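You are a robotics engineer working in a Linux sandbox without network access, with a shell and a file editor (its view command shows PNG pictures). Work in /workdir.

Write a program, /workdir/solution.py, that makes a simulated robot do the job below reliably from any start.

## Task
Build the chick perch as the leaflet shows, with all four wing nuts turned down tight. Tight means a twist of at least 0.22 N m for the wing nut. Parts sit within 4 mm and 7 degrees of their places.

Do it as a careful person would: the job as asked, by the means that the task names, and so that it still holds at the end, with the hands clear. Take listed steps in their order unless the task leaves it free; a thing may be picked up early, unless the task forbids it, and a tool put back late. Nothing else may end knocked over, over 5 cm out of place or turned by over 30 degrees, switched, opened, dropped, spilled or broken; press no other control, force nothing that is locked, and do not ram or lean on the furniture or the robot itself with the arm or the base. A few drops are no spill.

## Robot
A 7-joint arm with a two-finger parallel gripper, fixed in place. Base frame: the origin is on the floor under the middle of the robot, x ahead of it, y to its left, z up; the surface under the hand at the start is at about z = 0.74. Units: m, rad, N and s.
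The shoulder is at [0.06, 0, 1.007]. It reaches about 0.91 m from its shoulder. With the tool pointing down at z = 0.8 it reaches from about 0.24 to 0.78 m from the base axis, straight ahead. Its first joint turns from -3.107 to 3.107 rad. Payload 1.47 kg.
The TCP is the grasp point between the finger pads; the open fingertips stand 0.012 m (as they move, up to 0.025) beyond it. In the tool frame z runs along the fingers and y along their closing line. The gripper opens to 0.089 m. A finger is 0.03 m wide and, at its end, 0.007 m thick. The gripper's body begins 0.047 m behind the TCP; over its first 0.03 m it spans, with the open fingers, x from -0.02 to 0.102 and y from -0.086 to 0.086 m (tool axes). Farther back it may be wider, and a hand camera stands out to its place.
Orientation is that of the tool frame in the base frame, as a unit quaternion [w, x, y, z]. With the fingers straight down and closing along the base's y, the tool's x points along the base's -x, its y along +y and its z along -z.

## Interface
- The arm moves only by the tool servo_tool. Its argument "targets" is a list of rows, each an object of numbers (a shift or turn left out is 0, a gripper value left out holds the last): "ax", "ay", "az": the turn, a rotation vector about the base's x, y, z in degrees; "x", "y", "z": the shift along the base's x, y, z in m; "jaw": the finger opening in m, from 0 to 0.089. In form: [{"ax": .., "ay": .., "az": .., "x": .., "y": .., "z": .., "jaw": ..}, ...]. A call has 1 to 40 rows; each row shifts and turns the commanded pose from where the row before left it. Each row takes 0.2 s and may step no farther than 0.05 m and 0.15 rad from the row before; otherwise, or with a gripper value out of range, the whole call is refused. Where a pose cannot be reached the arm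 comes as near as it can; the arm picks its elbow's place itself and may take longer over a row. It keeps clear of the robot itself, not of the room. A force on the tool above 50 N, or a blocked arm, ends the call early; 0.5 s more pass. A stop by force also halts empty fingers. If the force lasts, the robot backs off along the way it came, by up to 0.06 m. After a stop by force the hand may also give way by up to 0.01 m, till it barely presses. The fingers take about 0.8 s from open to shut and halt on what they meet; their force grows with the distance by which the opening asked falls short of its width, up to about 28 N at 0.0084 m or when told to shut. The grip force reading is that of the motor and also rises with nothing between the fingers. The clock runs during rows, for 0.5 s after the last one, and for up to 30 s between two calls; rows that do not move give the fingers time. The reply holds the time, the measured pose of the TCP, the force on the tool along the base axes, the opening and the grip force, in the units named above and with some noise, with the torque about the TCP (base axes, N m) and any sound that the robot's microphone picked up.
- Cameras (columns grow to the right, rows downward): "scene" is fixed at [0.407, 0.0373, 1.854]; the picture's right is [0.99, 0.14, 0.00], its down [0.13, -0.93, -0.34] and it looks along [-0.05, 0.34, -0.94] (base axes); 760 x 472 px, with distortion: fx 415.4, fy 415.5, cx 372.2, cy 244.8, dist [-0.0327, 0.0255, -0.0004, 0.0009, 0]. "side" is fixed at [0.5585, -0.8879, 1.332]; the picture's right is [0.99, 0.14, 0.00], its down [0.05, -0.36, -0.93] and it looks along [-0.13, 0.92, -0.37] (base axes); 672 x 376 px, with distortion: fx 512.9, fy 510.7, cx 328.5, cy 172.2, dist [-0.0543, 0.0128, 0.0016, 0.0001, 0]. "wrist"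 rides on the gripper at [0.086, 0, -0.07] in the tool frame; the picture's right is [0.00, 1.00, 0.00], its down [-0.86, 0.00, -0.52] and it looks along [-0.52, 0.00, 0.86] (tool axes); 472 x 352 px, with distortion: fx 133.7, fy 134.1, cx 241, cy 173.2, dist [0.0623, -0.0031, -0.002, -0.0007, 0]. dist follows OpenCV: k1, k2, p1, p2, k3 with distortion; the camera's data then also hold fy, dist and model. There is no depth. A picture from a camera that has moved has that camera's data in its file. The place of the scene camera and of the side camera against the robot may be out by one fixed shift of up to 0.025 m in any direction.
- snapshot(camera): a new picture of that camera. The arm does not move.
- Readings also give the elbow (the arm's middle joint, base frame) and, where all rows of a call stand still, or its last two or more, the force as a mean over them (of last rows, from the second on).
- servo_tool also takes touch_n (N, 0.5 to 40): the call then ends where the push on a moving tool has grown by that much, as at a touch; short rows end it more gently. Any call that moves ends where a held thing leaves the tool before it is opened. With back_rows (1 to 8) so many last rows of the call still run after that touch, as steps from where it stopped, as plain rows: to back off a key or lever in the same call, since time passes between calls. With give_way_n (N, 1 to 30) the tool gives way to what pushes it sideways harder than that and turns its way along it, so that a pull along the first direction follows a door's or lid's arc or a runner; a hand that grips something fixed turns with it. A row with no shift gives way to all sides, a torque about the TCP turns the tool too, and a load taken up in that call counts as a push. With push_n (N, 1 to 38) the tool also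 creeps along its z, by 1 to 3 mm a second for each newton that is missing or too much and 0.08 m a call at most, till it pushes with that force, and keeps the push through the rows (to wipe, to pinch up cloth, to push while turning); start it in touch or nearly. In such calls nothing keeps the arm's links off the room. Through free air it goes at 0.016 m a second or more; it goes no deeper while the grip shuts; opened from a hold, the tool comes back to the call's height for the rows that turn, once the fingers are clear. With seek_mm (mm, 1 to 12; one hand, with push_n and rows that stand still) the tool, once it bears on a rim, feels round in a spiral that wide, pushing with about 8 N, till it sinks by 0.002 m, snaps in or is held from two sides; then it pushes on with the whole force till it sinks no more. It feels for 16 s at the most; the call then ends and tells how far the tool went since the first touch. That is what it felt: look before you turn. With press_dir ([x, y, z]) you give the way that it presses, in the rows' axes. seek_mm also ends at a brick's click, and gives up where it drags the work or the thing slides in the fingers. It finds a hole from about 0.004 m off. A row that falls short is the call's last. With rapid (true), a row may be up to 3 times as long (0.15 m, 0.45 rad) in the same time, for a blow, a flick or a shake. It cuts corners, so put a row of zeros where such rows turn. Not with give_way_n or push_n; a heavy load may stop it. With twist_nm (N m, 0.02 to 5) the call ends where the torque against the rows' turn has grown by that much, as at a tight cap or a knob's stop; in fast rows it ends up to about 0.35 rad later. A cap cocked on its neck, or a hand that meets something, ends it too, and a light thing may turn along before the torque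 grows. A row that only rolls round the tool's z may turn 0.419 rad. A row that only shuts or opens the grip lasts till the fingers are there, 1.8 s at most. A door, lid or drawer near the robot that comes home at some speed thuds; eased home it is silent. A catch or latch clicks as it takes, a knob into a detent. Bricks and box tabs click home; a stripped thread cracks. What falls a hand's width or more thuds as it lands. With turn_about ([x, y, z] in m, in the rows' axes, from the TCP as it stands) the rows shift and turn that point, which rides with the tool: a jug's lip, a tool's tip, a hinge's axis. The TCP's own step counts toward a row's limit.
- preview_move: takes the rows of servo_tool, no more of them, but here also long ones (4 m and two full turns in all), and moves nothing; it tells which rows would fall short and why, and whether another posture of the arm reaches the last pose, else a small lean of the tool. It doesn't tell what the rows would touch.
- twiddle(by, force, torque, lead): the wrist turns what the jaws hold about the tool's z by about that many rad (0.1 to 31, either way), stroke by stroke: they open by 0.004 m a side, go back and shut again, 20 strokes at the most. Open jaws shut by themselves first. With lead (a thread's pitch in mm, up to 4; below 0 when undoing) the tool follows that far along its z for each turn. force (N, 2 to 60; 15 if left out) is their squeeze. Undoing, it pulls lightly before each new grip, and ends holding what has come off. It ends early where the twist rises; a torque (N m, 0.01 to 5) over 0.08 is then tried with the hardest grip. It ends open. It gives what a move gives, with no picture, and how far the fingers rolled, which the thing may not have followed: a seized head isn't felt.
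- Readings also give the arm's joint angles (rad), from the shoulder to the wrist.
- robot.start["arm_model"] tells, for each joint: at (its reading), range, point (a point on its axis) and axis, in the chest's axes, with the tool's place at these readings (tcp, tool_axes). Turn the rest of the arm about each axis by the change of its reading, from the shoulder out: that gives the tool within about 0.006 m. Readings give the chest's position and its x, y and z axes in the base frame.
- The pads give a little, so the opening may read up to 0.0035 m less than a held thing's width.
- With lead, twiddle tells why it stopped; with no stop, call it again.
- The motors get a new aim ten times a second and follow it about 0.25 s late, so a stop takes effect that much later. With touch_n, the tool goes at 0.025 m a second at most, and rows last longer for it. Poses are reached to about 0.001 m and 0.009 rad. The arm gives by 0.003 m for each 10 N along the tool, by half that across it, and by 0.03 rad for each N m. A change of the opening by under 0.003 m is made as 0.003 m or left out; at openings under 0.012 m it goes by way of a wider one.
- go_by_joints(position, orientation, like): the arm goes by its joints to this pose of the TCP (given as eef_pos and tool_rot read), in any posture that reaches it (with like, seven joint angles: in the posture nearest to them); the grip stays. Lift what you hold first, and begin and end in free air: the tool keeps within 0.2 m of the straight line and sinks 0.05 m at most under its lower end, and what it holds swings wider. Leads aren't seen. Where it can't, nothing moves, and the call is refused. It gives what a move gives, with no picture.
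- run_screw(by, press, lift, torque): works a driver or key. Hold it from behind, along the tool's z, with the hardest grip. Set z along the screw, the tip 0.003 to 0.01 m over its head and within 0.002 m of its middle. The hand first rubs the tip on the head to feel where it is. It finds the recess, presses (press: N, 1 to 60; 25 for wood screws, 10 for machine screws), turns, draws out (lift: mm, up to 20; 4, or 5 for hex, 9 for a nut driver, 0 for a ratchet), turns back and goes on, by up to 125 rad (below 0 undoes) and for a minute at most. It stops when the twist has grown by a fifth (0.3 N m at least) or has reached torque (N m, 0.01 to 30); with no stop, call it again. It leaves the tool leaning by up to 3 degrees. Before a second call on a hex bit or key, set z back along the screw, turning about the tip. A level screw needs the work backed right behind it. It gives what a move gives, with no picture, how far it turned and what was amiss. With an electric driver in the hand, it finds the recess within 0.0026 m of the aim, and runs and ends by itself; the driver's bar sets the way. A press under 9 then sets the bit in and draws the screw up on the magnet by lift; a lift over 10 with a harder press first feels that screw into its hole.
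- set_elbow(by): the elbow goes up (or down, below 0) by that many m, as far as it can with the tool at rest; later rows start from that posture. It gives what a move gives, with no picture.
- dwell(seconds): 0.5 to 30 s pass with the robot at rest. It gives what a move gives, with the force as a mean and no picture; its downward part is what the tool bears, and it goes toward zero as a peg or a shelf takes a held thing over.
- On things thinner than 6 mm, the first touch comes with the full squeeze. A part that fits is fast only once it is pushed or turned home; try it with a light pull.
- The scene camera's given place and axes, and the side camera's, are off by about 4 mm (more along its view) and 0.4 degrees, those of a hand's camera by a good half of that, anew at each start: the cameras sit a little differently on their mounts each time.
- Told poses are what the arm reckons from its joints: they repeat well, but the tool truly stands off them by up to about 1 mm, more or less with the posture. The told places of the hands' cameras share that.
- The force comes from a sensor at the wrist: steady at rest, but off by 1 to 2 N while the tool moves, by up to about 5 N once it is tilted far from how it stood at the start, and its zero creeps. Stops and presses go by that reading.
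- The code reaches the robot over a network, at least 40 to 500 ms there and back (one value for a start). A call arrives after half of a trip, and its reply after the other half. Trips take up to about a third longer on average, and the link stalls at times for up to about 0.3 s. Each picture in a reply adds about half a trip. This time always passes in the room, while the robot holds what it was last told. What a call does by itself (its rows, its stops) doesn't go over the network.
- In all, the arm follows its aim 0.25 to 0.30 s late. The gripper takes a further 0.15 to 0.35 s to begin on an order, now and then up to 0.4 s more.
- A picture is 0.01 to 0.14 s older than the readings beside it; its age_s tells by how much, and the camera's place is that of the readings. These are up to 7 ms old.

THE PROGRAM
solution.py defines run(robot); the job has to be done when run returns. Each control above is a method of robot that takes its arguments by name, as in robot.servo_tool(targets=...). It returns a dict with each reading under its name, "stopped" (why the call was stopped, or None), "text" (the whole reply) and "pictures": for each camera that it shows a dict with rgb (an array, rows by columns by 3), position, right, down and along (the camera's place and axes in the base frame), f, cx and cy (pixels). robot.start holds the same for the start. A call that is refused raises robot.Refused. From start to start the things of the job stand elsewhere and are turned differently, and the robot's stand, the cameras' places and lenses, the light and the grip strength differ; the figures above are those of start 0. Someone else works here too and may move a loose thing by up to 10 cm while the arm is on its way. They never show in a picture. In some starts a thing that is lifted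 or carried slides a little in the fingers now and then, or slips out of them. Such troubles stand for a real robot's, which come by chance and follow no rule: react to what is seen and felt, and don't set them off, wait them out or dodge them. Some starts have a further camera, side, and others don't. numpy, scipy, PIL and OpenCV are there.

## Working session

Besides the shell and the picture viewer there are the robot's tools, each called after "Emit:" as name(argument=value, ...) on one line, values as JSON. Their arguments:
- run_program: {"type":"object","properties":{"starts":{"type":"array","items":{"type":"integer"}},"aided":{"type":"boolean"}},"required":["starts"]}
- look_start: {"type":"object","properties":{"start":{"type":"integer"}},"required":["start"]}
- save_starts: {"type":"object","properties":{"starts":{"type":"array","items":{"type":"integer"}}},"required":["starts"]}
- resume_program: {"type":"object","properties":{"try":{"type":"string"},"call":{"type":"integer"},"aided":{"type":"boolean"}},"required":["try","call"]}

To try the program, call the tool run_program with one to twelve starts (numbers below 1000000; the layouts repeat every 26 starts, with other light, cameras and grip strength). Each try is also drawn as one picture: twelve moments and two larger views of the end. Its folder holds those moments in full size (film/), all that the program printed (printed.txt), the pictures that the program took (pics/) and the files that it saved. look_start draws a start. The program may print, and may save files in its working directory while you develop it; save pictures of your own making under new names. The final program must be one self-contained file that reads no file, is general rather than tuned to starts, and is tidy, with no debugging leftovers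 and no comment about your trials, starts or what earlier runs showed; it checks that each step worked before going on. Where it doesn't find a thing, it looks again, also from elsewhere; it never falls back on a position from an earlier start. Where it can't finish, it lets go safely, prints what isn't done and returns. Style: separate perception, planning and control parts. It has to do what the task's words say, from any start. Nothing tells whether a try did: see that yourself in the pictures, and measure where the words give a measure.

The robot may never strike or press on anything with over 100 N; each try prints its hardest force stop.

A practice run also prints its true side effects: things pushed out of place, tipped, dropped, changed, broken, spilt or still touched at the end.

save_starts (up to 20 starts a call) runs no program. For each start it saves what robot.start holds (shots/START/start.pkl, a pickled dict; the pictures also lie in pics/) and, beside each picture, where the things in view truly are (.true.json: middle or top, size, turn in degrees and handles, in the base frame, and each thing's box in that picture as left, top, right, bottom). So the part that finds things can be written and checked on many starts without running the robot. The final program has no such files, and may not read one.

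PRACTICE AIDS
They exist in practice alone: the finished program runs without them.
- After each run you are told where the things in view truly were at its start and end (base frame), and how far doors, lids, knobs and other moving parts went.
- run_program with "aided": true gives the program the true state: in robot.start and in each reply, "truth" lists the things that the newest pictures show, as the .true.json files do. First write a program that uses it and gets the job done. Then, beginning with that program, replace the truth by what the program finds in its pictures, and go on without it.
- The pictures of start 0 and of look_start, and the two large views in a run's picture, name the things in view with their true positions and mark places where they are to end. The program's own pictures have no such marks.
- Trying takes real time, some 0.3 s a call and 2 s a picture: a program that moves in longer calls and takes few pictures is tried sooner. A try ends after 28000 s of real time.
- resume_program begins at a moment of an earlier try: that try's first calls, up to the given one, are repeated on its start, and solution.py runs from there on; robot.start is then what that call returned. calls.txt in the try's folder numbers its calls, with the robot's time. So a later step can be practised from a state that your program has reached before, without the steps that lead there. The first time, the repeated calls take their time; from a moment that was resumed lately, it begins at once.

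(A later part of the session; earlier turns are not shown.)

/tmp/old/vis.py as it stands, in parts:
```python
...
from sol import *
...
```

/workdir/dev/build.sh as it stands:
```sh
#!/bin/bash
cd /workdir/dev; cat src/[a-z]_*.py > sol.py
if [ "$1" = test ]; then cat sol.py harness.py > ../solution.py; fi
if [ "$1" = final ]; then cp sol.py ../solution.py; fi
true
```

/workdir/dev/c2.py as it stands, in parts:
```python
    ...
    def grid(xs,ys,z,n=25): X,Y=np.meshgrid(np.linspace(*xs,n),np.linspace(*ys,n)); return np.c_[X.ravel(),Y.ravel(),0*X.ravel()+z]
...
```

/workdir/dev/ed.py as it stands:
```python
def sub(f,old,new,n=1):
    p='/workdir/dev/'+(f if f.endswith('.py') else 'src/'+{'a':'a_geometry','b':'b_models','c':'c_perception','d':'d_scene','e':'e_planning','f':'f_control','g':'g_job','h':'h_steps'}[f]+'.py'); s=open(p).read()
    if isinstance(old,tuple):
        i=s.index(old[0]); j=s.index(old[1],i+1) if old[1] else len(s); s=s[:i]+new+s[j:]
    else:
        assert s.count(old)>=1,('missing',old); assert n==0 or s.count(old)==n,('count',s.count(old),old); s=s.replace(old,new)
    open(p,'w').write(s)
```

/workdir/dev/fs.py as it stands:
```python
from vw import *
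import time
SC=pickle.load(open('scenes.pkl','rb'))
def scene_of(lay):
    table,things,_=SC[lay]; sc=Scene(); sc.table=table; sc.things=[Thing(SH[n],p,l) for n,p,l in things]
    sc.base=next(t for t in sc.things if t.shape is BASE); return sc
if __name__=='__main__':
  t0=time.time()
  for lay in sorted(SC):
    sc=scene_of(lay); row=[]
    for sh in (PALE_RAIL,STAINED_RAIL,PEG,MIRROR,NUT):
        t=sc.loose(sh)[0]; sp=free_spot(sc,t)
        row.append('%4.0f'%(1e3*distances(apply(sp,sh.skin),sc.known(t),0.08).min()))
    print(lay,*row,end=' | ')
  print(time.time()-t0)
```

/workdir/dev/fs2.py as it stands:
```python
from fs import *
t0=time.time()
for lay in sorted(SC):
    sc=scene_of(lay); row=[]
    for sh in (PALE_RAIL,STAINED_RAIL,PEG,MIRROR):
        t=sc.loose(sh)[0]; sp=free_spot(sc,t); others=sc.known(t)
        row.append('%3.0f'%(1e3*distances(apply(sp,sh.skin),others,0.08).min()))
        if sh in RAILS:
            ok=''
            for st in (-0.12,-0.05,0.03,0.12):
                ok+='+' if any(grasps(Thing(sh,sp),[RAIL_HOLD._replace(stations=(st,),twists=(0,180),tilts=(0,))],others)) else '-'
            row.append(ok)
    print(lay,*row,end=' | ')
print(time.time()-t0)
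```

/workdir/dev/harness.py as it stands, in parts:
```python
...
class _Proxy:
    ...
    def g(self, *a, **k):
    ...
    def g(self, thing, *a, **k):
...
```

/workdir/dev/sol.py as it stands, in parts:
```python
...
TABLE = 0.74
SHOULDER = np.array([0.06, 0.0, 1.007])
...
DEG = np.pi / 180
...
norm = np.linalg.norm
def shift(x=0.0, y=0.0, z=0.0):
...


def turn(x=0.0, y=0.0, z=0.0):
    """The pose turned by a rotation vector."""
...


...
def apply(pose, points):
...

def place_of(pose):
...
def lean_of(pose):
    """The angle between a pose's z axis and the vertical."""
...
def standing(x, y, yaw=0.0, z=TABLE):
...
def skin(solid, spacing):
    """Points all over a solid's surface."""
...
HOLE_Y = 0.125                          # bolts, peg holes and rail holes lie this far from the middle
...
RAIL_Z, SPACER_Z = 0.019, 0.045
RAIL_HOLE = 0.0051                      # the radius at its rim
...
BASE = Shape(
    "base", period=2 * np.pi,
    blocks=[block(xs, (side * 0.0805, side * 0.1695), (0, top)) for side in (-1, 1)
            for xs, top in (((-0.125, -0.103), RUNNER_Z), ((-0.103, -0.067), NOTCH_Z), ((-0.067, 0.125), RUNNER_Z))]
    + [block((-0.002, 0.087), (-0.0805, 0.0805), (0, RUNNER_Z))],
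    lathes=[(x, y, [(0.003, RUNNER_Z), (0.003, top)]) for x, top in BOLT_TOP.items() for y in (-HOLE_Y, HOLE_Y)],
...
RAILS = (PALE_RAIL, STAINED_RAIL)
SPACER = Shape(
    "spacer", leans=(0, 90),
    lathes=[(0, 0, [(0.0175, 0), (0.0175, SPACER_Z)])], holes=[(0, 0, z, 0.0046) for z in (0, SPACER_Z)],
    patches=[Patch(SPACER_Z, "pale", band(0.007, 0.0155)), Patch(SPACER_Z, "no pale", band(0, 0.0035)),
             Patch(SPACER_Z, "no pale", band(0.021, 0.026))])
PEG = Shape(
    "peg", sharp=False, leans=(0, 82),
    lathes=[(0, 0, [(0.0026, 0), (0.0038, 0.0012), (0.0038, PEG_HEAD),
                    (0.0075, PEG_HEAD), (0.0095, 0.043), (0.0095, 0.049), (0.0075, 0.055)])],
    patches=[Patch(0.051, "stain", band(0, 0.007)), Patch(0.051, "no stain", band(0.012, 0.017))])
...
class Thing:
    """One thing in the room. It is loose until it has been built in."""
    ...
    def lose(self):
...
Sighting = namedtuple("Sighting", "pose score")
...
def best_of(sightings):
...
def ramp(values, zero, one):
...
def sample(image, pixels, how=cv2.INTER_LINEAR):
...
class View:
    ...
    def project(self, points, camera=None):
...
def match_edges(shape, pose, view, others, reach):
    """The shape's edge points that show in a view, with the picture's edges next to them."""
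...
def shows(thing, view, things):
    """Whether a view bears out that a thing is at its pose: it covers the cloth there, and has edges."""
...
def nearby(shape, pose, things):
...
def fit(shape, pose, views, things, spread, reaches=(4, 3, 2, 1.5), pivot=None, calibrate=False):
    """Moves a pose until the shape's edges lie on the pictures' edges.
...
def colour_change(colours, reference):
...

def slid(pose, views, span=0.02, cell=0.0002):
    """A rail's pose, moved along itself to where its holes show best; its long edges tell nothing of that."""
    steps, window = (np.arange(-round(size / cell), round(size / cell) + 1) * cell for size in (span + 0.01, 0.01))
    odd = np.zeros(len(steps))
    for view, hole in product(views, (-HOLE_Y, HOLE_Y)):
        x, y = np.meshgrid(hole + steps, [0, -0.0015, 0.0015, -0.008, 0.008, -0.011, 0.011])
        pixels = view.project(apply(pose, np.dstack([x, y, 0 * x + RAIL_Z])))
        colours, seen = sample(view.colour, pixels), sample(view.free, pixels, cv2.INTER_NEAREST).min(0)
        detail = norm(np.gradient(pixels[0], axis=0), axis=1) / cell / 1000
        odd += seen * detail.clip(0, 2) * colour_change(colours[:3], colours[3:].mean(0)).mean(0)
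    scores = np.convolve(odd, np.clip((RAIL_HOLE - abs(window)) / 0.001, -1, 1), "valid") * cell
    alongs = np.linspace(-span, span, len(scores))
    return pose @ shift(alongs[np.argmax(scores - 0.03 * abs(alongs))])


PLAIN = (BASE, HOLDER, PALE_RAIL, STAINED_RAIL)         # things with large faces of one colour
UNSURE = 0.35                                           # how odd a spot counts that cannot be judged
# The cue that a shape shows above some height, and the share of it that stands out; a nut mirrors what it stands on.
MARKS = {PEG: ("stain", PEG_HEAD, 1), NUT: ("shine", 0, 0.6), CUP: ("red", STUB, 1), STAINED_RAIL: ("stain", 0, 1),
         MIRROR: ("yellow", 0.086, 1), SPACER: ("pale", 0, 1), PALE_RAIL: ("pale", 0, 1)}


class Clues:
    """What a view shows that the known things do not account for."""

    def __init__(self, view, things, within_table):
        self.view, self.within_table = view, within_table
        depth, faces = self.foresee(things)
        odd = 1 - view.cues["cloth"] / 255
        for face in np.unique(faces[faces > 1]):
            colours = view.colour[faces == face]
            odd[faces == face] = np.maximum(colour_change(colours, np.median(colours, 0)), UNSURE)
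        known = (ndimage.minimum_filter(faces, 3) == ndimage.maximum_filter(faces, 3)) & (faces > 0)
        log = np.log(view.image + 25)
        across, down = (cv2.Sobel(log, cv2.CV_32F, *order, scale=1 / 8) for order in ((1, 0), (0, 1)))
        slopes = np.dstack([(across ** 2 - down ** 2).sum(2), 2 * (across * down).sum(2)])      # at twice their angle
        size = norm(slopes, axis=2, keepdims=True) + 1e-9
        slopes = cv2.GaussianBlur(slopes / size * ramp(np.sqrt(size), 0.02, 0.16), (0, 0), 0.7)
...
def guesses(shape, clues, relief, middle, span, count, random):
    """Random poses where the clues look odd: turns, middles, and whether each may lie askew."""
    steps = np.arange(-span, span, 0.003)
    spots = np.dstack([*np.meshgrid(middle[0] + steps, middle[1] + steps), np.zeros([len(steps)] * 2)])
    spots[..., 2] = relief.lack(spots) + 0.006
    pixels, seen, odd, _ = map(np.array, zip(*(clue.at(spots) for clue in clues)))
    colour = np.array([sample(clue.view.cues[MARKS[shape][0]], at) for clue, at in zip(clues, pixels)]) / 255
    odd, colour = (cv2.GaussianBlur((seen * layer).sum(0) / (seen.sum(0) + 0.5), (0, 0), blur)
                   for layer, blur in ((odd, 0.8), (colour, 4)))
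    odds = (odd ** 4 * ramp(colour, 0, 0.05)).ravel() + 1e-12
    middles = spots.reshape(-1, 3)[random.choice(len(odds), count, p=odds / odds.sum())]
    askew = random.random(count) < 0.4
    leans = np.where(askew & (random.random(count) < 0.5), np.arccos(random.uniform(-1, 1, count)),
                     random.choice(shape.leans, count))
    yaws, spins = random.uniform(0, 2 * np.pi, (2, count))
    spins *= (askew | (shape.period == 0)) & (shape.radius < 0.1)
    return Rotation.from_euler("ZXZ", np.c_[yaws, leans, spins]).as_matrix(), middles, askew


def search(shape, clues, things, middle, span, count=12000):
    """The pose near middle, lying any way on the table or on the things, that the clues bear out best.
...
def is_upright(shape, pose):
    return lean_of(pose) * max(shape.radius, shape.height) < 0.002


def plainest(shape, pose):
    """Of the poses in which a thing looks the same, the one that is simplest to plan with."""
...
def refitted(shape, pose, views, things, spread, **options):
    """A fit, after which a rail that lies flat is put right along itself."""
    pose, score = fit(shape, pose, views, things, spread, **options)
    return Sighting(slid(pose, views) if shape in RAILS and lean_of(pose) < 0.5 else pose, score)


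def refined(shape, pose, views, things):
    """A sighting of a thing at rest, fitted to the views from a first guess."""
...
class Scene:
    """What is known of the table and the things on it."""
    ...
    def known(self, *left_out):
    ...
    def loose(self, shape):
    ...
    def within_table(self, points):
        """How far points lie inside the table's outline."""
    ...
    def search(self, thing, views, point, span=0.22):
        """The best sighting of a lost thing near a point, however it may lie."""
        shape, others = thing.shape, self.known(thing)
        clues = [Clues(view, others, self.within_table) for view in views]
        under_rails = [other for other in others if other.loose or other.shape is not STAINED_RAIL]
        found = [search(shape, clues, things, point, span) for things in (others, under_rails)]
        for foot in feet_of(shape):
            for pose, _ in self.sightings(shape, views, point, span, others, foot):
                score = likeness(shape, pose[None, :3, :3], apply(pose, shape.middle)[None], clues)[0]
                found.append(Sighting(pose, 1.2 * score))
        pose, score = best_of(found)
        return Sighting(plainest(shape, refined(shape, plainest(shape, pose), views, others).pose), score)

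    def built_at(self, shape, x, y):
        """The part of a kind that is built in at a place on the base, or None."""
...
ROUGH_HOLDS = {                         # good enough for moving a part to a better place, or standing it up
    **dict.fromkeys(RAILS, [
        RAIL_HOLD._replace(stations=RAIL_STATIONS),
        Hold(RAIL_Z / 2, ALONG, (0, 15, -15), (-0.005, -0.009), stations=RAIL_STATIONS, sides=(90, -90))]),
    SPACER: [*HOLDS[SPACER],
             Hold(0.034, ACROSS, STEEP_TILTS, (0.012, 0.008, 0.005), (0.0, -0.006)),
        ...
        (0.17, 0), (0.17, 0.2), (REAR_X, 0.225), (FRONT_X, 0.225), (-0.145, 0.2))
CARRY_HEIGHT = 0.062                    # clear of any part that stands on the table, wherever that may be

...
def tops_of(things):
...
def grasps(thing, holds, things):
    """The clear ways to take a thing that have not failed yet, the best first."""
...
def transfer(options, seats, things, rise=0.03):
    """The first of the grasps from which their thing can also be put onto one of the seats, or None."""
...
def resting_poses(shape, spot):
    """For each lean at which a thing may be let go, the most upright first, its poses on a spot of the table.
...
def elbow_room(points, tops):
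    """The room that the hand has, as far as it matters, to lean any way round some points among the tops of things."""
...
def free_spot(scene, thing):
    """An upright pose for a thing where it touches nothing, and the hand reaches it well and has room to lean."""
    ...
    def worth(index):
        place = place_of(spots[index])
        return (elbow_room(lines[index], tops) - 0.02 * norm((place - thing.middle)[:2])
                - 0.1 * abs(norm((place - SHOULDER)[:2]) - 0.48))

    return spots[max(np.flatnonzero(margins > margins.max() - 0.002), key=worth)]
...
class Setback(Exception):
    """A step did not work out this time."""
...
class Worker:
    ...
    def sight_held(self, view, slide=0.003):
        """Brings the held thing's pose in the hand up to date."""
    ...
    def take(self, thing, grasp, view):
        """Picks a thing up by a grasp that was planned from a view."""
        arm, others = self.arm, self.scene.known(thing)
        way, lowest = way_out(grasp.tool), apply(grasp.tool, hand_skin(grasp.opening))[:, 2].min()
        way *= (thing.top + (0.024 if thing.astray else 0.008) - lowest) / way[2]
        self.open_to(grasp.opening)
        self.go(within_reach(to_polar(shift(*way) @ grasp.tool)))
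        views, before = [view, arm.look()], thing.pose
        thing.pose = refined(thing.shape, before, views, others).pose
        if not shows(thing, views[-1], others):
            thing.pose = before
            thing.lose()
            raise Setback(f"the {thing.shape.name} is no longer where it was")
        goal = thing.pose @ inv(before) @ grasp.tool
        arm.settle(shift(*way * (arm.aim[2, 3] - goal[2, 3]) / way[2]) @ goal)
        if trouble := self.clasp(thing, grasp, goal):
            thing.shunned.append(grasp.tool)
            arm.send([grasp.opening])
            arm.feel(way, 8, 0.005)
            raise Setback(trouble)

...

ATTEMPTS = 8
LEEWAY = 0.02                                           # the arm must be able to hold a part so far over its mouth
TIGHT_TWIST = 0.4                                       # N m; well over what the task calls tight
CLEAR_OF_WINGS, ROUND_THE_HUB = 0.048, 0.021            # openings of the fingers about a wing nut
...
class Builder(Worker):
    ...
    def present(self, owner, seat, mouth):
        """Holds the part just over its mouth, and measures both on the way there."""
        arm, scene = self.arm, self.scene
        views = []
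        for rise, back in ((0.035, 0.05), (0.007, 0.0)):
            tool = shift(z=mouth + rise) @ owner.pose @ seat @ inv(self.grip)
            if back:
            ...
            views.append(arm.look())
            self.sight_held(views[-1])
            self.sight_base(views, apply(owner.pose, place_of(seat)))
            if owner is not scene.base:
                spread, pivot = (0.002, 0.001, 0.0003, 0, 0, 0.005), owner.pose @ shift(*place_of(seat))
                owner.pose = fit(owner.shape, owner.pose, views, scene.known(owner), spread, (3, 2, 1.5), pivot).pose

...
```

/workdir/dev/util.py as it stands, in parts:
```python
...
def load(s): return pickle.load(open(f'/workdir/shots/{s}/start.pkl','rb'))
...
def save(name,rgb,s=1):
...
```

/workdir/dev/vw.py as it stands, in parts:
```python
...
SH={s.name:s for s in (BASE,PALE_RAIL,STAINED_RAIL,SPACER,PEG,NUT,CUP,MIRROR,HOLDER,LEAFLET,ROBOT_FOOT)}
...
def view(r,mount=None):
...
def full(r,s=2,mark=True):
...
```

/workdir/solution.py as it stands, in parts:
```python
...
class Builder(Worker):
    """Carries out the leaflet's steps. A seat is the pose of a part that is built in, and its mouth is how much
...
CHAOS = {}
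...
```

View /workdir/v/a.png

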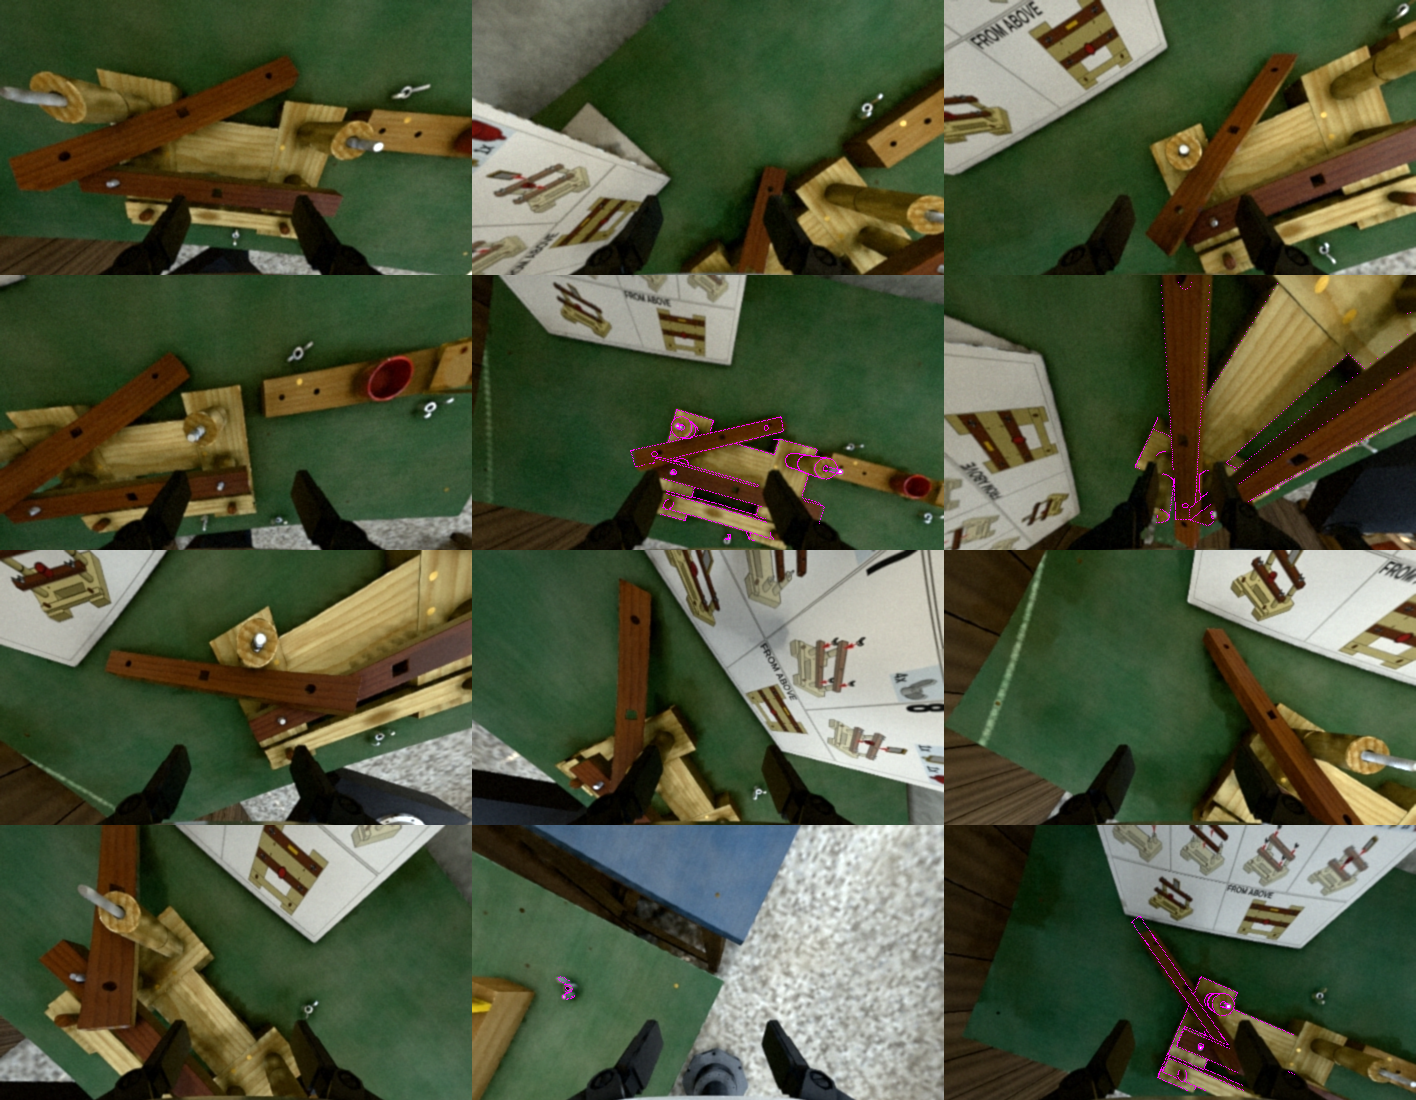

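```bash
cd /workdir/dev; cat > mkh.py <<'EOF'
from vw import *
import os,re,sys
SC=pickle.load(open('scenes.pkl','rb')); out=[]
for d in sorted(sum((glob.glob('/workdir/runs/'+p+'_start*') for p in sys.argv[1:]),[])):
    if not os.path.exists(d+'/views.pkl'): continue
    groups=[]; vs=[]; k=0
    for l in open(d+'/log.txt'):
        if l.startswith('  > hunt'): k=0
        if l.startswith('    view'): vs.append(int(l.split()[1]))
        if l.startswith('    SEARCH') and 'rail' in l:
            k+=1
            if k<=4: groups.append((l.split()[1]+' rail',vs[-5:],k,float(l.split()[4])))
    if not groups: continue
    need=set(i for g in groups for i in g[1]); R={}; f=open(d+'/views.pkl','rb'); i=-1
    while i<max(need):
        r=pickle.load(f); i+=1
        if i in need: R[i]=r
    lay=int(d.split('start')[1])%26
    for nm,idx,k,score in groups:
        rs=[R[i] for i in idx]; sh=SH[nm]
        things=rs[0]['things']; ts=[t for r in rs for t in (r['truth'] or []) if t['name']==nm]
        cen=lambda p: apply(p,sh.middle)
        ts=[t for t in ts if all(norm(cen(p)-t['centre'])>0.008 for n,p,l in things if n==nm and not l) and sum(norm(cen(p)-t['centre'])<0.004 for n,p,l in things if n==nm)==0]
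        if not ts: continue
        t=ts[0]; point=np.array(rs[0]['pic']['position']); 
        if norm((point-t['centre'])[:2])>0.2: continue
        mine=[j for j,(n,p,l) in enumerate(things) if n==nm and l]
        alltrue=[u for r in rs for u in (r['truth'] or []) if u['name']==nm]
        me=max(mine,key=lambda j:min([norm(cen(things[j][1])-u['centre']) for u in alltrue]) if things[j][1][2,3]!=0 else 0) if len(mine)>1 else mine[0]
        if len(mine)>1:
            start=[p for n,p,l in SC[lay][1] if n==nm]
            me=max(mine,key=lambda j:min(norm(cen(things[j][1])-cen(p)) for p in start))
        out.append(dict(run=os.path.basename(d),nm=nm,idx=idx,k=k,score=score,rs=rs,me=me,truth=t,table=SC[lay][0]))
pickle.dump(out,open('hunts.pkl','wb'))
for o in out: print(o['run'][4:],o['nm'][0],o['idx'][0],o['score'],o['truth']['tilt'],round(o['truth']['centre'][2]*1e3),end=' | ')
print(len(out))
EOF
rm -f rails.pkl; OMP_NUM_THREADS=1 python3 mkh.py 044 045
```

```text
start261 p 41 0.81 0 749 | start261 p 51 0.52 7 772 | start261 p 72 0.53 7 773 | start261 p 41 0.3 0 787 | start261 p 46 0.31 0 787 | start261 p 51 0.33 0 787 | start261 p 56 0.24 0 787 | start262 p 38 0.29 180 787 | start262 p 43 0.25 180 787 | start262 p 48 0.26 180 787 | start262 p 53 0.28 180 787 | start264 p 36 0.89 180 749 | start264 p 41 0.86 180 749 | start264 s 106 0.82 0 749 | start264 s 118 0.78 0 749 | start266 p 39 0.3 16 784 | start266 p 44 0.3 16 784 | start266 p 54 0.31 16 784 | start266 s 170 0.36 175 793 | start266 s 182 0.37 17 783 | start268 p 37 0.33 90 795 | start268 p 42 0.33 90 795 | start268 p 47 0.32 90 795 | start268 p 52 0.24 90 795 | start268 s 113 0.34 168 784 | start268 s 118 0.34 168 784 | start268 s 133 0.23 33 809 | start268 s 138 0.24 33 809 | start268 s 143 0.24 33 809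 | start268 s 148 0.17 33 809 | start268 s 242 0.23 34 809 | start268 s 247 0.23 34 809 | start268 s 252 0.2 34 809 | start268 s 257 0.23 34 809 | start268 s 344 0.24 34 809 | start268 s 349 0.25 34 809 | start268 s 354 0.25 34 809 | start268 s 359 0.21 34 809 | start268 s 451 0.25 34 809 | start268 s 456 0.25 34 809 | start268 s 461 0.23 34 809 | start268 s 466 0.23 34 809 | start270 p 37 0.38 0 787 | start270 s 89 0.45 0 768 | start270 s 94 0.46 0 768 | start270 s 106 0.76 0 749 | start270 s 111 0.78 0 749 | start281 p 38 0.86 180 749 | start281 p 43 0.79 180 749 | start281 s 97 0.52 0 787 | start281 s 102 0.53 0 787 | start281 s 114 0.27 33 807 | start281 s 119 0.25 33 807 | start281 s 124 0.26 33 807 | start281 s 129 0.25 33 807 | start281 s 231 0.27 32 808 | start281 s 236 0.22 32 808 | start281 s 241 0.24 32 808 | start281 s 246 0.18 32 808 | start283 p 33 0.41 0 787 | start283 s 91 0.68 0 749 | start283 s 96 0.66 0 749 | start283 s 103 0.73 0 749 | start283 s 118 0.4 16 778 | 64
```

```bash
cd /workdir/dev; cat > e1.py <<'EOF'
from ed import *
sub('c','''    spins *= (askew | (shape.period == 0)) & (shape.radius < 0.1)
    return Rotation.from_euler("ZXZ", np.c_[yaws, leans, spins]).as_matrix(), middles, askew
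''','''    if shape in RAILS:
        angles = np.c_[yaws, askew * random.uniform(-0.75, 0.75, count), leans]
        return Rotation.from_euler("ZYX", angles).as_matrix(), middles, askew
    angles = np.c_[yaws, leans, spins * (askew | (shape.period == 0))]
    return Rotation.from_euler("ZXZ", angles).as_matrix(), middles, askew
''')
EOF
python3 e1.py; ./build.sh
cat > h1.py <<'EOF'
from vw import *
import sys,time
H=pickle.load(open('hunts.pkl','rb'))
def setup(h):
    sc=Scene(); sc.table=h['table']; sc.things=[Thing(SH[n],p,l) for n,p,l in h['rs'][0]['things']]
    sc.base=next(t for t in sc.things if t.shape is BASE); thing=sc.things[h['me']]; thing.lose()
    views=[view(r) for r in h['rs']]
    return sc,thing,views,np.r_[place_of(views[0].camera)[:2],TABLE]
def err(h,shape,pose):
    t=h['truth']; e=norm(apply(pose,shape.middle)-t['centre'])*1e3
    l=lean_of(pose)/DEG; tl=t['tilt']
    return e,min(abs(l-tl),abs(180-l-tl))
def outline_seen(shape, pose, views, others,c=0.3):
    total=0
    for v in views:
        if m := match_edges(shape, pose, v, others, 2):
            p,e,n,k=m; total+=(ramp(k,0,0.12)**2*(abs(((v.project(p)-e)*n).sum(1))<1)-c).sum()
    return total
if __name__=='__main__':
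  for i,h in enumerate(H):
    if h['score']>0.45 or i%2!=int(sys.argv[1]): continue
    sc,thing,views,point=setup(h); t0=time.time()
    pose,score=sc.search(thing,views,point)
    f=fit(thing.shape,pose,views,sc.known(thing),[0.0005]*6,(2,)).score
    print(i,h['run'][9:],h['nm'][0],h['truth']['tilt'],'%.2f fit %.2f err %.0f %.0f'%(score,f,*err(h,thing.shape,pose)),end=' | ',flush=True)
EOF
(OMP_NUM_THREADS=1 python3 h1.py 0 > o1.txt &  OMP_NUM_THREADS=1 python3 h1.py 1 > o2.txt; wait); cat o1.txt o2.txt
```

```text
4 261 p 0 0.31 fit 0.56 err 56 0 | 6 261 p 0 0.24 fit 0.86 err 1 0 | 8 262 p 180 0.25 fit 0.47 err 60 0 | 10 262 p 180 0.28 fit 0.70 err 47 0 | 16 266 p 16 0.30 fit 0.52 err 5 16 | 18 266 s 175 0.36 fit 0.35 err 6 5 | 20 268 p 90 0.33 fit 0.84 err 1 0 | 22 268 p 90 0.32 fit 0.84 err 1 1 | 24 268 s 168 0.46 fit 0.75 err 1 1 | 26 268 s 33 0.31 fit 0.60 err 34 1 | 28 268 s 33 0.34 fit 0.72 err 1 1 | 30 268 s 34 0.34 fit 0.74 err 1 1 | 32 268 s 34 0.34 fit 0.83 err 1 0 | 34 268 s 34 0.39 fit 0.76 err 1 1 | 36 268 s 34 0.44 fit 0.80 err 1 1 | 38 268 s 34 0.43 fit 0.70 err 10 1 | 40 268 s 34 0.37 fit 0.65 err 17 1 | 42 270 p 0 0.38 fit 0.86 err 2 0 | 52 281 s 33 0.31 fit 0.58 err 1 1 | 54 281 s 33 0.41 fit 0.58 err 1 0 | 56 281 s 32 0.32 fit 0.38 err 4 7 | 58 281 s 32 0.29 fit 0.72 err 1 1 | 3 261 p 0 0.30 fit 0.66 err 59 0 | 5 261 p 0 0.33 fit 0.65 err 65 0 | 7 262 p 180 0.29 fit 0.73 err 1 0 | 9 262 p 180 0.26 fit 0.57 err 85 0 | 15 266 p 16 0.29 fit 0.54 err 6 16 | 17 266 p 16 0.31 fit 0.56 err 5 16 | 19 266 s 17 0.40 fit 0.52 err 43 1 | 21 268 p 90 0.33 fit 0.61 err 37 0 | 23 268 p 90 0.24 fit 0.65 err 10 1 | 25 268 s 168 0.42 fit 0.72 err 1 0 | 27 268 s 33 0.43 fit 0.76 err 1 1 | 29 268 s 33 0.24 fit 0.50 err 14 2 | 31 268 s 34 0.43 fit 0.72 err 1 1 | 33 268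 s 34 0.29 fit 0.73 err 2 0 | 35 268 s 34 0.44 fit 0.75 err 1 1 | 37 268 s 34 0.42 fit 0.63 err 1 1 | 39 268 s 34 0.41 fit 0.77 err 1 1 | 41 268 s 34 0.40 fit 0.63 err 1 1 | 43 270 s 0 0.45 fit 0.73 err 2 0 | 51 281 s 33 0.29 fit 0.49 err 11 0 | 53 281 s 33 0.31 fit 0.50 err 10 0 | 55 281 s 32 0.41 fit 0.62 err 0 0 | 57 281 s 32 0.41 fit 0.60 err 0 0 | 59 283 p 0 0.41 fit 0.83 err 1 0 | 63 283 s 16 0.47 fit 0.60 err 1 0 | 
```

```bash
cd /workdir/dev; cat > h2.py <<'EOF'
from h1 import *
def aligned(shape,pose,views,things):
    def evidence(trial): return outline_seen(shape,trial,views,nearby(shape,trial,things))
    for _ in range(2):
        middle=pose@shift(*shape.middle)
        rolled=(middle@turn(x=roll*DEG)@shift(*-shape.middle) for roll in (0,-15,15,-30,30))
        pose=max((fit(shape,t,views,things,(0.003,0.005,0.005,0.2,0.1,0.05),(5,4,3,2,1.5),middle).pose for t in rolled),key=evidence)
        pose=max((pose@shift(a) for a in np.arange(-0.12,0.121,0.005)),key=evidence)
    return pose
if __name__=='__main__':
  for i,h in enumerate(H):
    if i%2!=int(sys.argv[1]): continue
    sc,thing,views,point=setup(h); sh=thing.shape; others=sc.known(thing)
    pose,score=sc.search(thing,views,point); t0=time.time()
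    p2=aligned(sh,pose,views,others); t1=time.time()
    p2=plainest(sh,refined(sh,plainest(sh,p2),views,others).pose)
    f=fit(sh,p2,views,others,[0.0005]*6,(2,)).score
    print(i,h['nm'][0],h['truth']['tilt'],'%.2f f%.2f %.0f/%.0f>%.0f/%.0f'%(score,f,*err(h,sh,pose),*err(h,sh,p2)),end=' | ',flush=True)
  print(t1-t0)
EOF
(OMP_NUM_THREADS=1 python3 h2.py 0 > o1.txt &  OMP_NUM_THREADS=1 python3 h2.py 1 > o2.txt; wait); cat o1.txt o2.txt
```

```text
0 p 0 0.81 f0.92 1/0>1/1 | 2 p 7 0.49 f0.97 49/0>1/0 | 4 p 0 0.31 f0.85 56/0>1/0 | 6 p 0 0.24 f0.86 1/0>1/0 | 8 p 180 0.25 f0.66 60/0>0/1 | 10 p 180 0.28 f0.85 47/0>3/1 | 12 p 180 0.85 f0.98 1/0>1/1 | 14 s 0 0.78 f0.85 1/0>1/0 | 16 p 16 0.30 f0.81 5/16>1/1 | 18 s 175 0.36 f0.69 6/5>0/1 | 20 p 90 0.33 f0.84 1/0>1/0 | 22 p 90 0.32 f0.83 1/1>1/1 | 24 s 168 0.46 f0.75 1/1>1/1 | 26 s 33 0.31 f0.77 34/1>1/1 | 28 s 33 0.34 f0.73 1/1>1/1 | 30 s 34 0.34 f0.75 1/1>1/1 | 32 s 34 0.34 f0.84 1/0>1/0 | 34 s 34 0.39 f0.77 1/1>1/1 | 36 s 34 0.44 f0.81 1/1>1/1 | 38 s 34 0.43 f0.81 10/1>1/1 | 40 s 34 0.37 f0.79 17/1>1/0 | 42 p 0 0.38 f0.86 2/0>2/0 | 44 s 0 0.46 f0.87 1/0>1/0 | 46 s 0 0.78 f0.86 1/0>1/1 | 48 p 180 0.79 f0.97 1/0>1/0 | 50 s 0 0.53 f0.67 1/0>1/1 | 52 s 33 0.31 f0.60 1/1>1/1 | 54 s 33 0.41 f0.59 1/0>1/1 | 56 s 32 0.32 f0.63 4/7>0/1 | 58 s 32 0.29 f0.73 1/1>1/1 | 60 s 0 0.68 f0.88 1/0>1/0 | 62 s 0 0.73 f0.80 2/0>2/1 | 1.8912005424499512
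1 p 7 0.53 f0.95 1/0>1/0 | 3 p 0 0.30 f0.90 59/0>1/0 | 5 p 0 0.33 f0.90 65/0>1/0 | 7 p 180 0.29 f0.74 1/0>1/1 | 9 p 180 0.26 f0.83 85/0>1/1 | 11 p 180 0.89 f0.98 1/0>1/1 | 13 s 0 0.82 f0.88 1/0>1/2 | 15 p 16 0.29 f0.74 6/16>2/1 | 17 p 16 0.31 f0.72 5/16>2/2 | 19 s 17 0.40 f0.71 43/1>1/1 | 21 p 90 0.33 f0.80 37/0>2/0 | 23 p 90 0.24 f0.76 10/1>1/1 | 25 s 168 0.42 f0.73 1/0>1/0 | 27 s 33 0.43 f0.75 1/1>1/1 | 29 s 33 0.24 f0.61 14/2>1/2 | 31 s 34 0.43 f0.73 1/1>1/1 | 33 s 34 0.29 f0.77 2/0>1/1 | 35 s 34 0.44 f0.75 1/1>1/1 | 37 s 34 0.42 f0.62 1/1>1/0 | 39 s 34 0.41 f0.77 1/1>1/1 | 41 s 34 0.40 f0.64 1/1>1/1 | 43 s 0 0.45 f0.73 2/0>2/0 | 45 s 0 0.76 f0.92 1/0>1/3 | 47 p 180 0.86 f0.95 1/0>1/0 | 49 s 0 0.52 f0.65 1/0>1/2 | 51 s 33 0.29 f0.60 11/0>1/1 | 53 s 33 0.31 f0.65 10/0>1/1 | 55 s 32 0.41 f0.62 0/0>0/0 | 57 s 32 0.41 f0.60 0/0>0/0 | 59 p 0 0.41 f0.83 1/0>1/0 | 61 s 0 0.66 f0.88 2/0>2/0 | 63 s 16 0.47 f0.60 1/0>1/0 | 3.7875094413757324
```

```bash
cd /workdir/dev; cat > e1.py <<'EOF'
from ed import *
sub('d','''    return lean_of(pose) * max(shape.radius, shape.height) < 0.002
''','''    return max(lean_of(pose) * shape.height, abs(shape.skin[:, :2] @ pose[2, :2]).max()) < 0.002
''')
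sub('c',('def slid(pose','PLAIN = '),'''def slid(pose, views, span=0.02, cell=0.0002):
    """A sighting of a rail, moved along itself to where its holes show best; its long edges tell little of that."""
    steps, window = (np.arange(-round(size / cell), round(size / cell) + 1) * cell for size in (span + 0.01, 0.01))
    odd = np.zeros(len(steps))
    for view, hole in product(views, (-HOLE_Y, HOLE_Y)):
        x, y = np.meshgrid(hole + steps, [0, -0.0015, 0.0015, -0.008, 0.008, -0.011, 0.011])
        pixels = view.project(apply(pose, np.dstack([x, y, 0 * x + RAIL_Z])))
        colours, seen = sample(view.colour, pixels), sample(view.free, pixels, cv2.INTER_NEAREST).min(0)
        detail = norm(np.gradient(pixels[0], axis=0), axis=1) / cell / 1000
        odd += seen * detail.clip(0, 2) * colour_change(colours[:3], colours[3:].mean(0)).mean(0)
    scores = np.convolve(odd, np.clip((RAIL_HOLE - abs(window)) / 0.001, -1, 1), "valid") * cell / (4 * RAIL_HOLE)
    alongs = np.linspace(-span, span, len(scores))
    best = np.argmax(scores - 1.5 * abs(alongs))
    return Sighting(pose @ shift(alongs[best]), scores[best])


def aligned(shape, pose, views, things):
    """The pose of a rail that lies any way, rolled and moved along itself to where the most of its outline shows."""
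    def evidence(trial):
        total = 0.0
        for view in views:
            if match := match_edges(shape, trial, view, nearby(shape, trial, things), 2):
                points, edges, normals, contrast = match
                close = abs(((view.project(points) - edges) * normals).sum(1)) < 1
                total += (close * ramp(contrast, 0, 0.12) ** 2 - 0.3).sum()
        return total

    for _ in range(2):
        pivot = pose @ shift(*shape.middle)
        rolled = (pivot @ turn(x=roll * DEG) @ shift(*-shape.middle) for roll in range(-30, 31, 15))
        pose = max((fit(shape, trial, views, things, (0.003, 0.005, 0.005, 0.2, 0.1, 0.05), (5, 4, 3, 2, 1.5),
                        pivot).pose for trial in rolled), key=evidence)
        pose = max((pose @ shift(along) for along in np.arange(-0.12, 0.121, 0.005)), key=evidence)
    return pose


''')
sub('d','slid(pose, views) if','slid(pose, views).pose if')
sub('d','''        pose, score = best_of(found)
''','''        pose, score = best_of(found)
        if shape in RAILS:
            pose = aligned(shape, pose, views, others)
''')
sub('g','''            thing.shunned.append(grasp.tool)
''','''            thing.shunned.append(grasp.tool)
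            thing.lost = thing.astray
''')
sub('h','''            self.sight_held(views[-1])
            self.sight_base''','''            self.sight_held(views[-1])
            if self.held.shape in RAILS and slid(self.held.pose, views[-1:], 0.002).score < HOLE_MATCH:
                self.held.lose()
                raise Setback("the rail's hole is not where it seemed to be")
            self.sight_base''')
sub('h','''ATTEMPTS = 8
''','''ATTEMPTS = 8
HOLE_MATCH = 0.42
''')
EOF
python3 e1.py; ./build.sh; grep -v " set_e \| go_by \|    spot\|    view" ../runs/045_start261/log.txt | awk '/#596 /{f=1} f{print}' | grep -v "SEARCH.*score 0.[01]" | cut -c1-165 | awk '/hunt peg/{h=1} /SEARCH|fit |SETBACK|  > /{print; next} !h{print}' | head -60
```

```text
      #596 servo 6 [  0.1 -20.    4.    0. ]   -> [380.7 250.1 853.8] F [0.34, 0.33, -0.01] T [-0.07, 0.05, -0.01] g 0.0187 q [ 8  0 30  0 -7]  
    fit peg 1 score 0.46 moved [0.1 0.  0. ] [ 0.2  1.1 -0. ] err[1.4 1.9 0.3] yaw0.0 tilt5
      #598 servo 6 [-1.6 18.5  3.   0. ]   -> [379.3 268.2 856.7] F [0.37, 0.84, -0.17] T [-0.1, 0.09, 0.0] g 0.0187 q [ 9  2 31 -1 -4]  
      #599 servo 26 [  0.    0.  -20.4   0. ]  {'touch_n': 2.5} -> [379.6 268.1 849.8] F [0.6, 1.0, 0.5] T [-0.13, 0.1, 0.0] g 0.0187 q [ 9  3 31 -2 -3] stopped in r
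!! SETBACK the peg does not go in
  > recover  t=1182
      #600 servo 10 [ 0.  0. 40.  0.]  {'touch_n': 6} -> [379.3 268.3 890.3] F [0.4, 0.8, -0.3] T [-0.13, 0.09, 0.0] g 0.0187 q [ 9 -2 31  1 -6]  
  > set_down t=1184
      #601 servo 37 [  40.8 -670.2  -68.7  -93.2]   -> [ 420.4 -401.5  821.5] F [0.45, 0.58, -0.34] T [-0.09, 0.03, 0.01] g 0.0187 q [-37  26 -13   8  -5]  
    fit peg 1 score 0.61 moved [ 0.  -0.   1.7] [0.8 0.2 0. ] err[ 1.8 -2.   1.7] yaw0.0 tilt6
      #603 servo 2 [-0.1 -0.2  0.   0. ]   -> [ 420.2 -401.9  821.7] F [0.3, 0.6, -0.1] T [-0.08, 0.05, 0.0] g 0.0187 q [-38  26 -12   9  -6]  
      #604 servo 2 [-0.3  0.2 -0.1  0. ]   -> [ 420.2 -401.9  821.6] F [0.5, 0.4, 0.1] T [-0.06, 0.09, 0.01] g 0.0187 q [-37  26 -12   9  -6]  
      #605 servo 20 [  0.    0.  -29.7   0. ]  {'touch_n': 2} -> [ 419.9 -401.6  801. ] F [0.5, 0.8, 0.6] T [-0.13, 0.07, 0.01] g 0.0187 q [-38  28 -12  10  -7] stop
  > let_go t=1199
      #606 servo 1 [0. 0. 0. 0.] [0.029700000000000004]  -> [ 419.9 -401.6  801. ] F [0.33, 0.81, 0.29] T [-0.12, 0.06, 0.01] g 0.0291 q [-38  28 -12  10  -7]  
      #607 servo 7 [-0.7 -0.6 34.2  0. ]  {'touch_n': 5} -> [ 419.1 -402.1  835.3] F [0.6, 0.5, -0.1] T [-0.06, 0.1, 0.0] g 0.0291 q [-37  25 -13   8  -6]  heard: th
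      #608 servo 22 [-105.8  119.   255.3   -0.2]   -> [ 313.6 -283.6 1090.6] F [0.13, 0.89, -0.02] T [-0.09, 0.05, -0.01] g 0.0291 q [-34 -19 -12  -4   4]  
      #609 servo 2 [0. 0. 0. 0.] [0.089]  -> [ 313.6 -283.7 1090.8] F [0.34, 0.58, -0.04] T [-0.08, 0.05, -0.01] g 0.0889 q [-34 -19 -12  -4   4]  
  > set_peg  t=1210
  > fetch peg   t=1210
    grasp cost 0.0 open 35 lean 0
  > locate peg t=1210
      #611 servo 22 [  45.3  -50.  -255.     0.2]   -> [ 371.9 -348.5  834.9] F [0.61, 0.26, -0.37] T [-0.06, 0.07, -0.02] g 0.0889 q [-46   6  -3   1  -1]  
  > hunt peg  t=1215
    SEARCH peg score 0.20 at [381.7 367.3 747.3] lean 82 notruth
    SEARCH peg score 0.29 at [380.6 370.3 746.9] lean 82 notruth
    SEARCH peg score 0.27 at [403.7 323.2 790.8] lean 81 notruth
    SEARCH peg score 0.33 at [379.5 378.3 747.2] lean 82 notruth
    SEARCH peg score 0.25 at [377.7 368.2 747.1] lean 82 notruth
    SEARCH peg score 0.28 at [384.8 334.2 777.2] lean 82 notruth
    SEARCH peg score 0.28 at [382.4 374.8 747.4] lean 82 notruth
    SEARCH peg score 0.26 at [331.  472.  766.1] lean 81 notruth
    SEARCH peg score 0.23 at [332.2 469.2 766.3] lean 81 notruth
    SEARCH peg score 0.29 at [366.5 357.2 746.9] lean 82 notruth
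    fit peg 1 score 0.09 moved [-1.2  0.3 -0. ] [-0.  -0.  -2.6] notruth
    fit peg 1 score 0.10 moved [-0. -0. -0.] [-0. -0.  0.] notruth
  > hunt peg  t=1720
    SEARCH peg score 0.30 at [381.9 368.1 746.8] lean 82 notruth
    SEARCH peg score 0.23 at [377.7 368.  747. ] lean 82 notruth
    SEARCH peg score 0.26 at [395.6 343.5 776.7] lean 82 notruth
    SEARCH peg score 0.30 at [376.8 354.1 746.6] lean 82 notruth
    SEARCH peg score 0.30 at [380.4 369.8 747. ] lean 82 notruth
    SEARCH peg score 0.26 at [337.9 470.1 765.9] lean 82 notruth
    SEARCH peg score 0.24 at [333.3 468.1 766.2] lean 82 notruth
    SEARCH peg score 0.25 at [396.2 338.1 784.3] lean 82 notruth
    SEARCH peg score 0.34 at [376.4 354.7 746.8] lean 82 notruth
    fit peg 1 score 0.10 moved [ 0.1 -1.7 -0. ] [ 0.  0. -2.] notruth
    fit peg 1 score 0.13 moved [ 0. -0.  0.] [0. 0. 0.] notruth
!! SETBACK the peg is not where it seemed to be
  > recover  t=1908
  > set_peg  t=1918
  > fetch peg   t=1918
  > locate peg t=1918
  > hunt peg  t=1918
    SEARCH peg score 0.22 at [383.  352.  747.3] lean 82 notruth
    SEARCH peg score 0.25 at [384.  368.3 747.1] lean 82 notruth
    SEARCH peg score 0.20 at [381.6 368.6 747.3] lean 82 notruth
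    SEARCH peg score 0.31 at [381.  369.4 747. ] lean 82 notruth
    SEARCH peg score 0.27 at [384.6 333.9 777.2] lean 82 notruth
    SEARCH peg score 0.26 at [379.5 359.4 747.3] lean 82 notruth
```

```bash
cd /workdir/dev; grep "#607 " ../runs/045_start261/log.txt | cut -c150-; cat > a1.py <<'EOF'
from vw import *
f=open('/workdir/runs/045_start261/views.pkl','rb'); A=[]
while True:
    r=pickle.load(f)
    if r['call']>=600: A.append(r)
    if len(A)>=4: break
SC=pickle.load(open('scenes.pkl','rb')); sc=Scene(); sc.table=SC[1][0]
print([r['call'] for r in A], sc.within_table(np.array([.42,-.402,.74])), place_of(sc.table[0]), sc.table[1])
save('a',grid([full(r,1.5,1) for r in A[:2]],2))
EOF
OMP_NUM_THREADS=1 python3 a1.py
```

```text
  -6]  heard: thud, thud
[602, 612, 614, 616] 0.06917494224549992 [0.60188818 0.14845188 0.74      ] [0.35657738 0.6163686 ]
```

View /workdir/v/a.png

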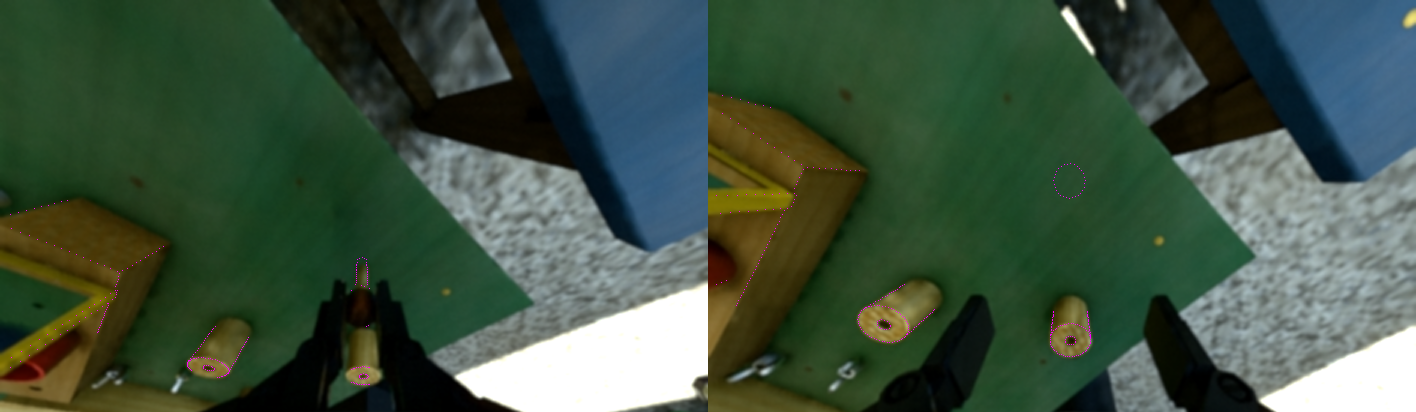

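```bash
cd /workdir/dev; cat > fs3.py <<'EOF'
from fs import *
for lay in sorted(SC):
    sc=scene_of(lay); t=sc.loose(PEG)[0]; sp=free_spot(sc,t)
    print('%.0f/%.0f/%.0f'%(1e3*sc.within_table(place_of(sp)),1e3*elbow_room(place_of(sp)[None],tops_of(sc.known(t))),100*norm((place_of(sp)-SHOULDER)[:2])),end=' ')
print()
EOF
OMP_NUM_THREADS=1 python3 fs3.py; cat > e1.py <<'EOF'
from ed import *
sub('e','''        return (elbow_room(lines[index], tops) - 0.02 * norm((place - thing.middle)[:2])
                - 0.1 * abs(norm((place - SHOULDER)[:2]) - 0.48))
''','''        return (elbow_room(lines[index], tops) + 0.5 * min(scene.within_table(place), ROLLING_ROOM)
                - 0.02 * norm((place - thing.middle)[:2]) - 0.1 * abs(norm((place - SHOULDER)[:2]) - 0.48))
''')
sub('e','''CARRY_HEIGHT = 0.062 ''','''ROLLING_ROOM = 0.15                     # a part that topples may roll so far
CARRY_HEIGHT = 0.062 ''')
EOF
python3 e1.py; ./build.sh;  OMP_NUM_THREADS=1 python3 fs3.py; OMP_NUM_THREADS=1 python3 fs2.py
```

```text
76/70/58 69/70/54 72/48/56 69/70/48 75/70/52 82/70/48 202/50/44 67/56/54 80/44/50 70/70/44 144/39/40 73/70/50 127/50/44 74/70/58 75/70/52 75/70/58 67/70/48 89/70/48 67/67/46 70/70/56 67/70/58 135/44/40 108/70/48 67/66/62 146/48/44 102/70/56 
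152/47/52 155/34/48 175/40/46 192/58/46 92/70/56 82/70/48 202/50/44 285/48/62 137/38/52 221/46/42 180/32/50 114/70/52 127/50/44 216/31/52 219/31/50 170/40/46 157/36/48 101/70/46 147/43/42 206/37/44 142/50/56 138/43/40 108/70/48 137/49/48 158/54/44 102/70/56 
0  21 ++++  27 ++++  73  80 | 1  29 ++++  24 ++++  60  80 | 2  21 ++++   4 ++++  56  37 | 3  15 ++++  15 ++++  69  51 | 4  42 ++++  44 ++++  80  79 | 5  29 ++++  29 ++++  80  80 | 6  35 ++++  23 ++++  64  54 | 7  49 ++++  49 ++++  78  63 | 8  23 ++++  17 ++++  64  47 | 9  24 ++++  26 ++++  67  77 | 10  16 ++++  23 ++++  59  37 | 11  20 ++++  20 ++++  80  80 | 12  25 +++-  25 +++-  71  54 | 13  14 ++++  27 ++++  49  45 | 14  21 ++++  13 ++++  49  58 | 15  18 ++++  24 ++++  52  75 | 16  30 ++++  39 ++++  44  50 | 17  23 ++++  23 ++++  80  80 | 18  30 ++++  14 ++++  65  53 | 19  20 ++++  40 ++++  59  45 | 20  17 ++++  36 ++++  59  79 | 21  45 ++++   7 +-++  64  37 | 22  35 ++++  35 ++++  80  80 | 23  18 ++++   7 -++-  70  55 | 24  26 ++++  21 ++++  79  68 | 25  23 ++++  23 ++++  80  80 | 32.637805223464966
```

```bash
cd /workdir/dev; cat > e1.py <<'EOF'
from ed import *
sub('e','''        return (elbow_room(lines[index], tops) + 0.5 * min(scene.within_table(place), ROLLING_ROOM)
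                - 0.02 * norm((place - thing.middle)[:2]) - 0.1 * abs(norm((place - SHOULDER)[:2]) - 0.48))
''','''        inland = min(scene.within_table(place), ROLLING_ROOM) * (thing.shape.period == 0)
        return (elbow_room(lines[index], tops) + 0.35 * inland - 0.02 * norm((place - thing.middle)[:2])
                - 0.1 * abs(norm((place - SHOULDER)[:2]) - 0.48))
''')
sub('e','# a part that topples may roll so far','# a round part that topples may roll so far')
EOF
python3 e1.py; ./build.sh;  OMP_NUM_THREADS=1 python3 fs3.py
cat > fs4.py <<'EOF'
from fs import *
import sol
rng=np.random.default_rng(0)
for room_ in (0.0,0.15):
  sol.ROLLING_ROOM=room_; rng=np.random.default_rng(0); n=ok=0
  for lay in sorted(SC):
    sc=scene_of(lay)
    for sh,lean in ((PEG,82),(SPACER,90)):
        t=sc.loose(sh)[0]; others=sc.known(t); sp=free_spot(sc,t); pl=place_of(sp)
        for k in range(3):
            pose=standing(*pl[:2],rng.uniform(0,6.28))@turn(x=lean*DEG)@shift(*-sh.middle)
            t.pose=shift(z=TABLE-apply(pose,sh.skin)[:,2].min())@pose
            n+=1; ok+=transfer(grasps(t,ROUGH_HOLDS[sh],others),next(resting_poses(sh,sp)),others) is not None
  print(room_,n,ok,flush=True)
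EOF
time OMP_NUM_THREADS=1 python3 fs4.py
```

```text
152/47/52 84/60/54 175/40/46 192/58/46 92/70/56 82/70/48 202/50/44 285/48/62 137/38/52 81/70/44 180/32/50 114/70/52 127/50/44 74/70/58 75/70/52 170/40/46 67/70/48 101/70/46 147/43/42 206/37/44 142/50/56 138/43/40 108/70/48 137/49/48 158/54/44 102/70/56 
0.0 156 140
0.15 156 134
real	5m19.711s
user	5m17.852s
sys	0m1.812s
```

```bash
cd /workdir/dev; rm -f ../runs/045_start261/views.pkl; du -sh ../runs; df -h /workdir | tail -1; ./build.sh test; cat >> ../solution.py <<'EOF'
CHAOS.update({'pale rail': (1, 1), 'stained rail': (2, 2)})
_st=Builder.steps; Builder.steps=lambda self: list(_st(self))[:12]
EOF
```

```text
8.5G	../runs
/dev/vda        252G   12G   71G  14% /
```

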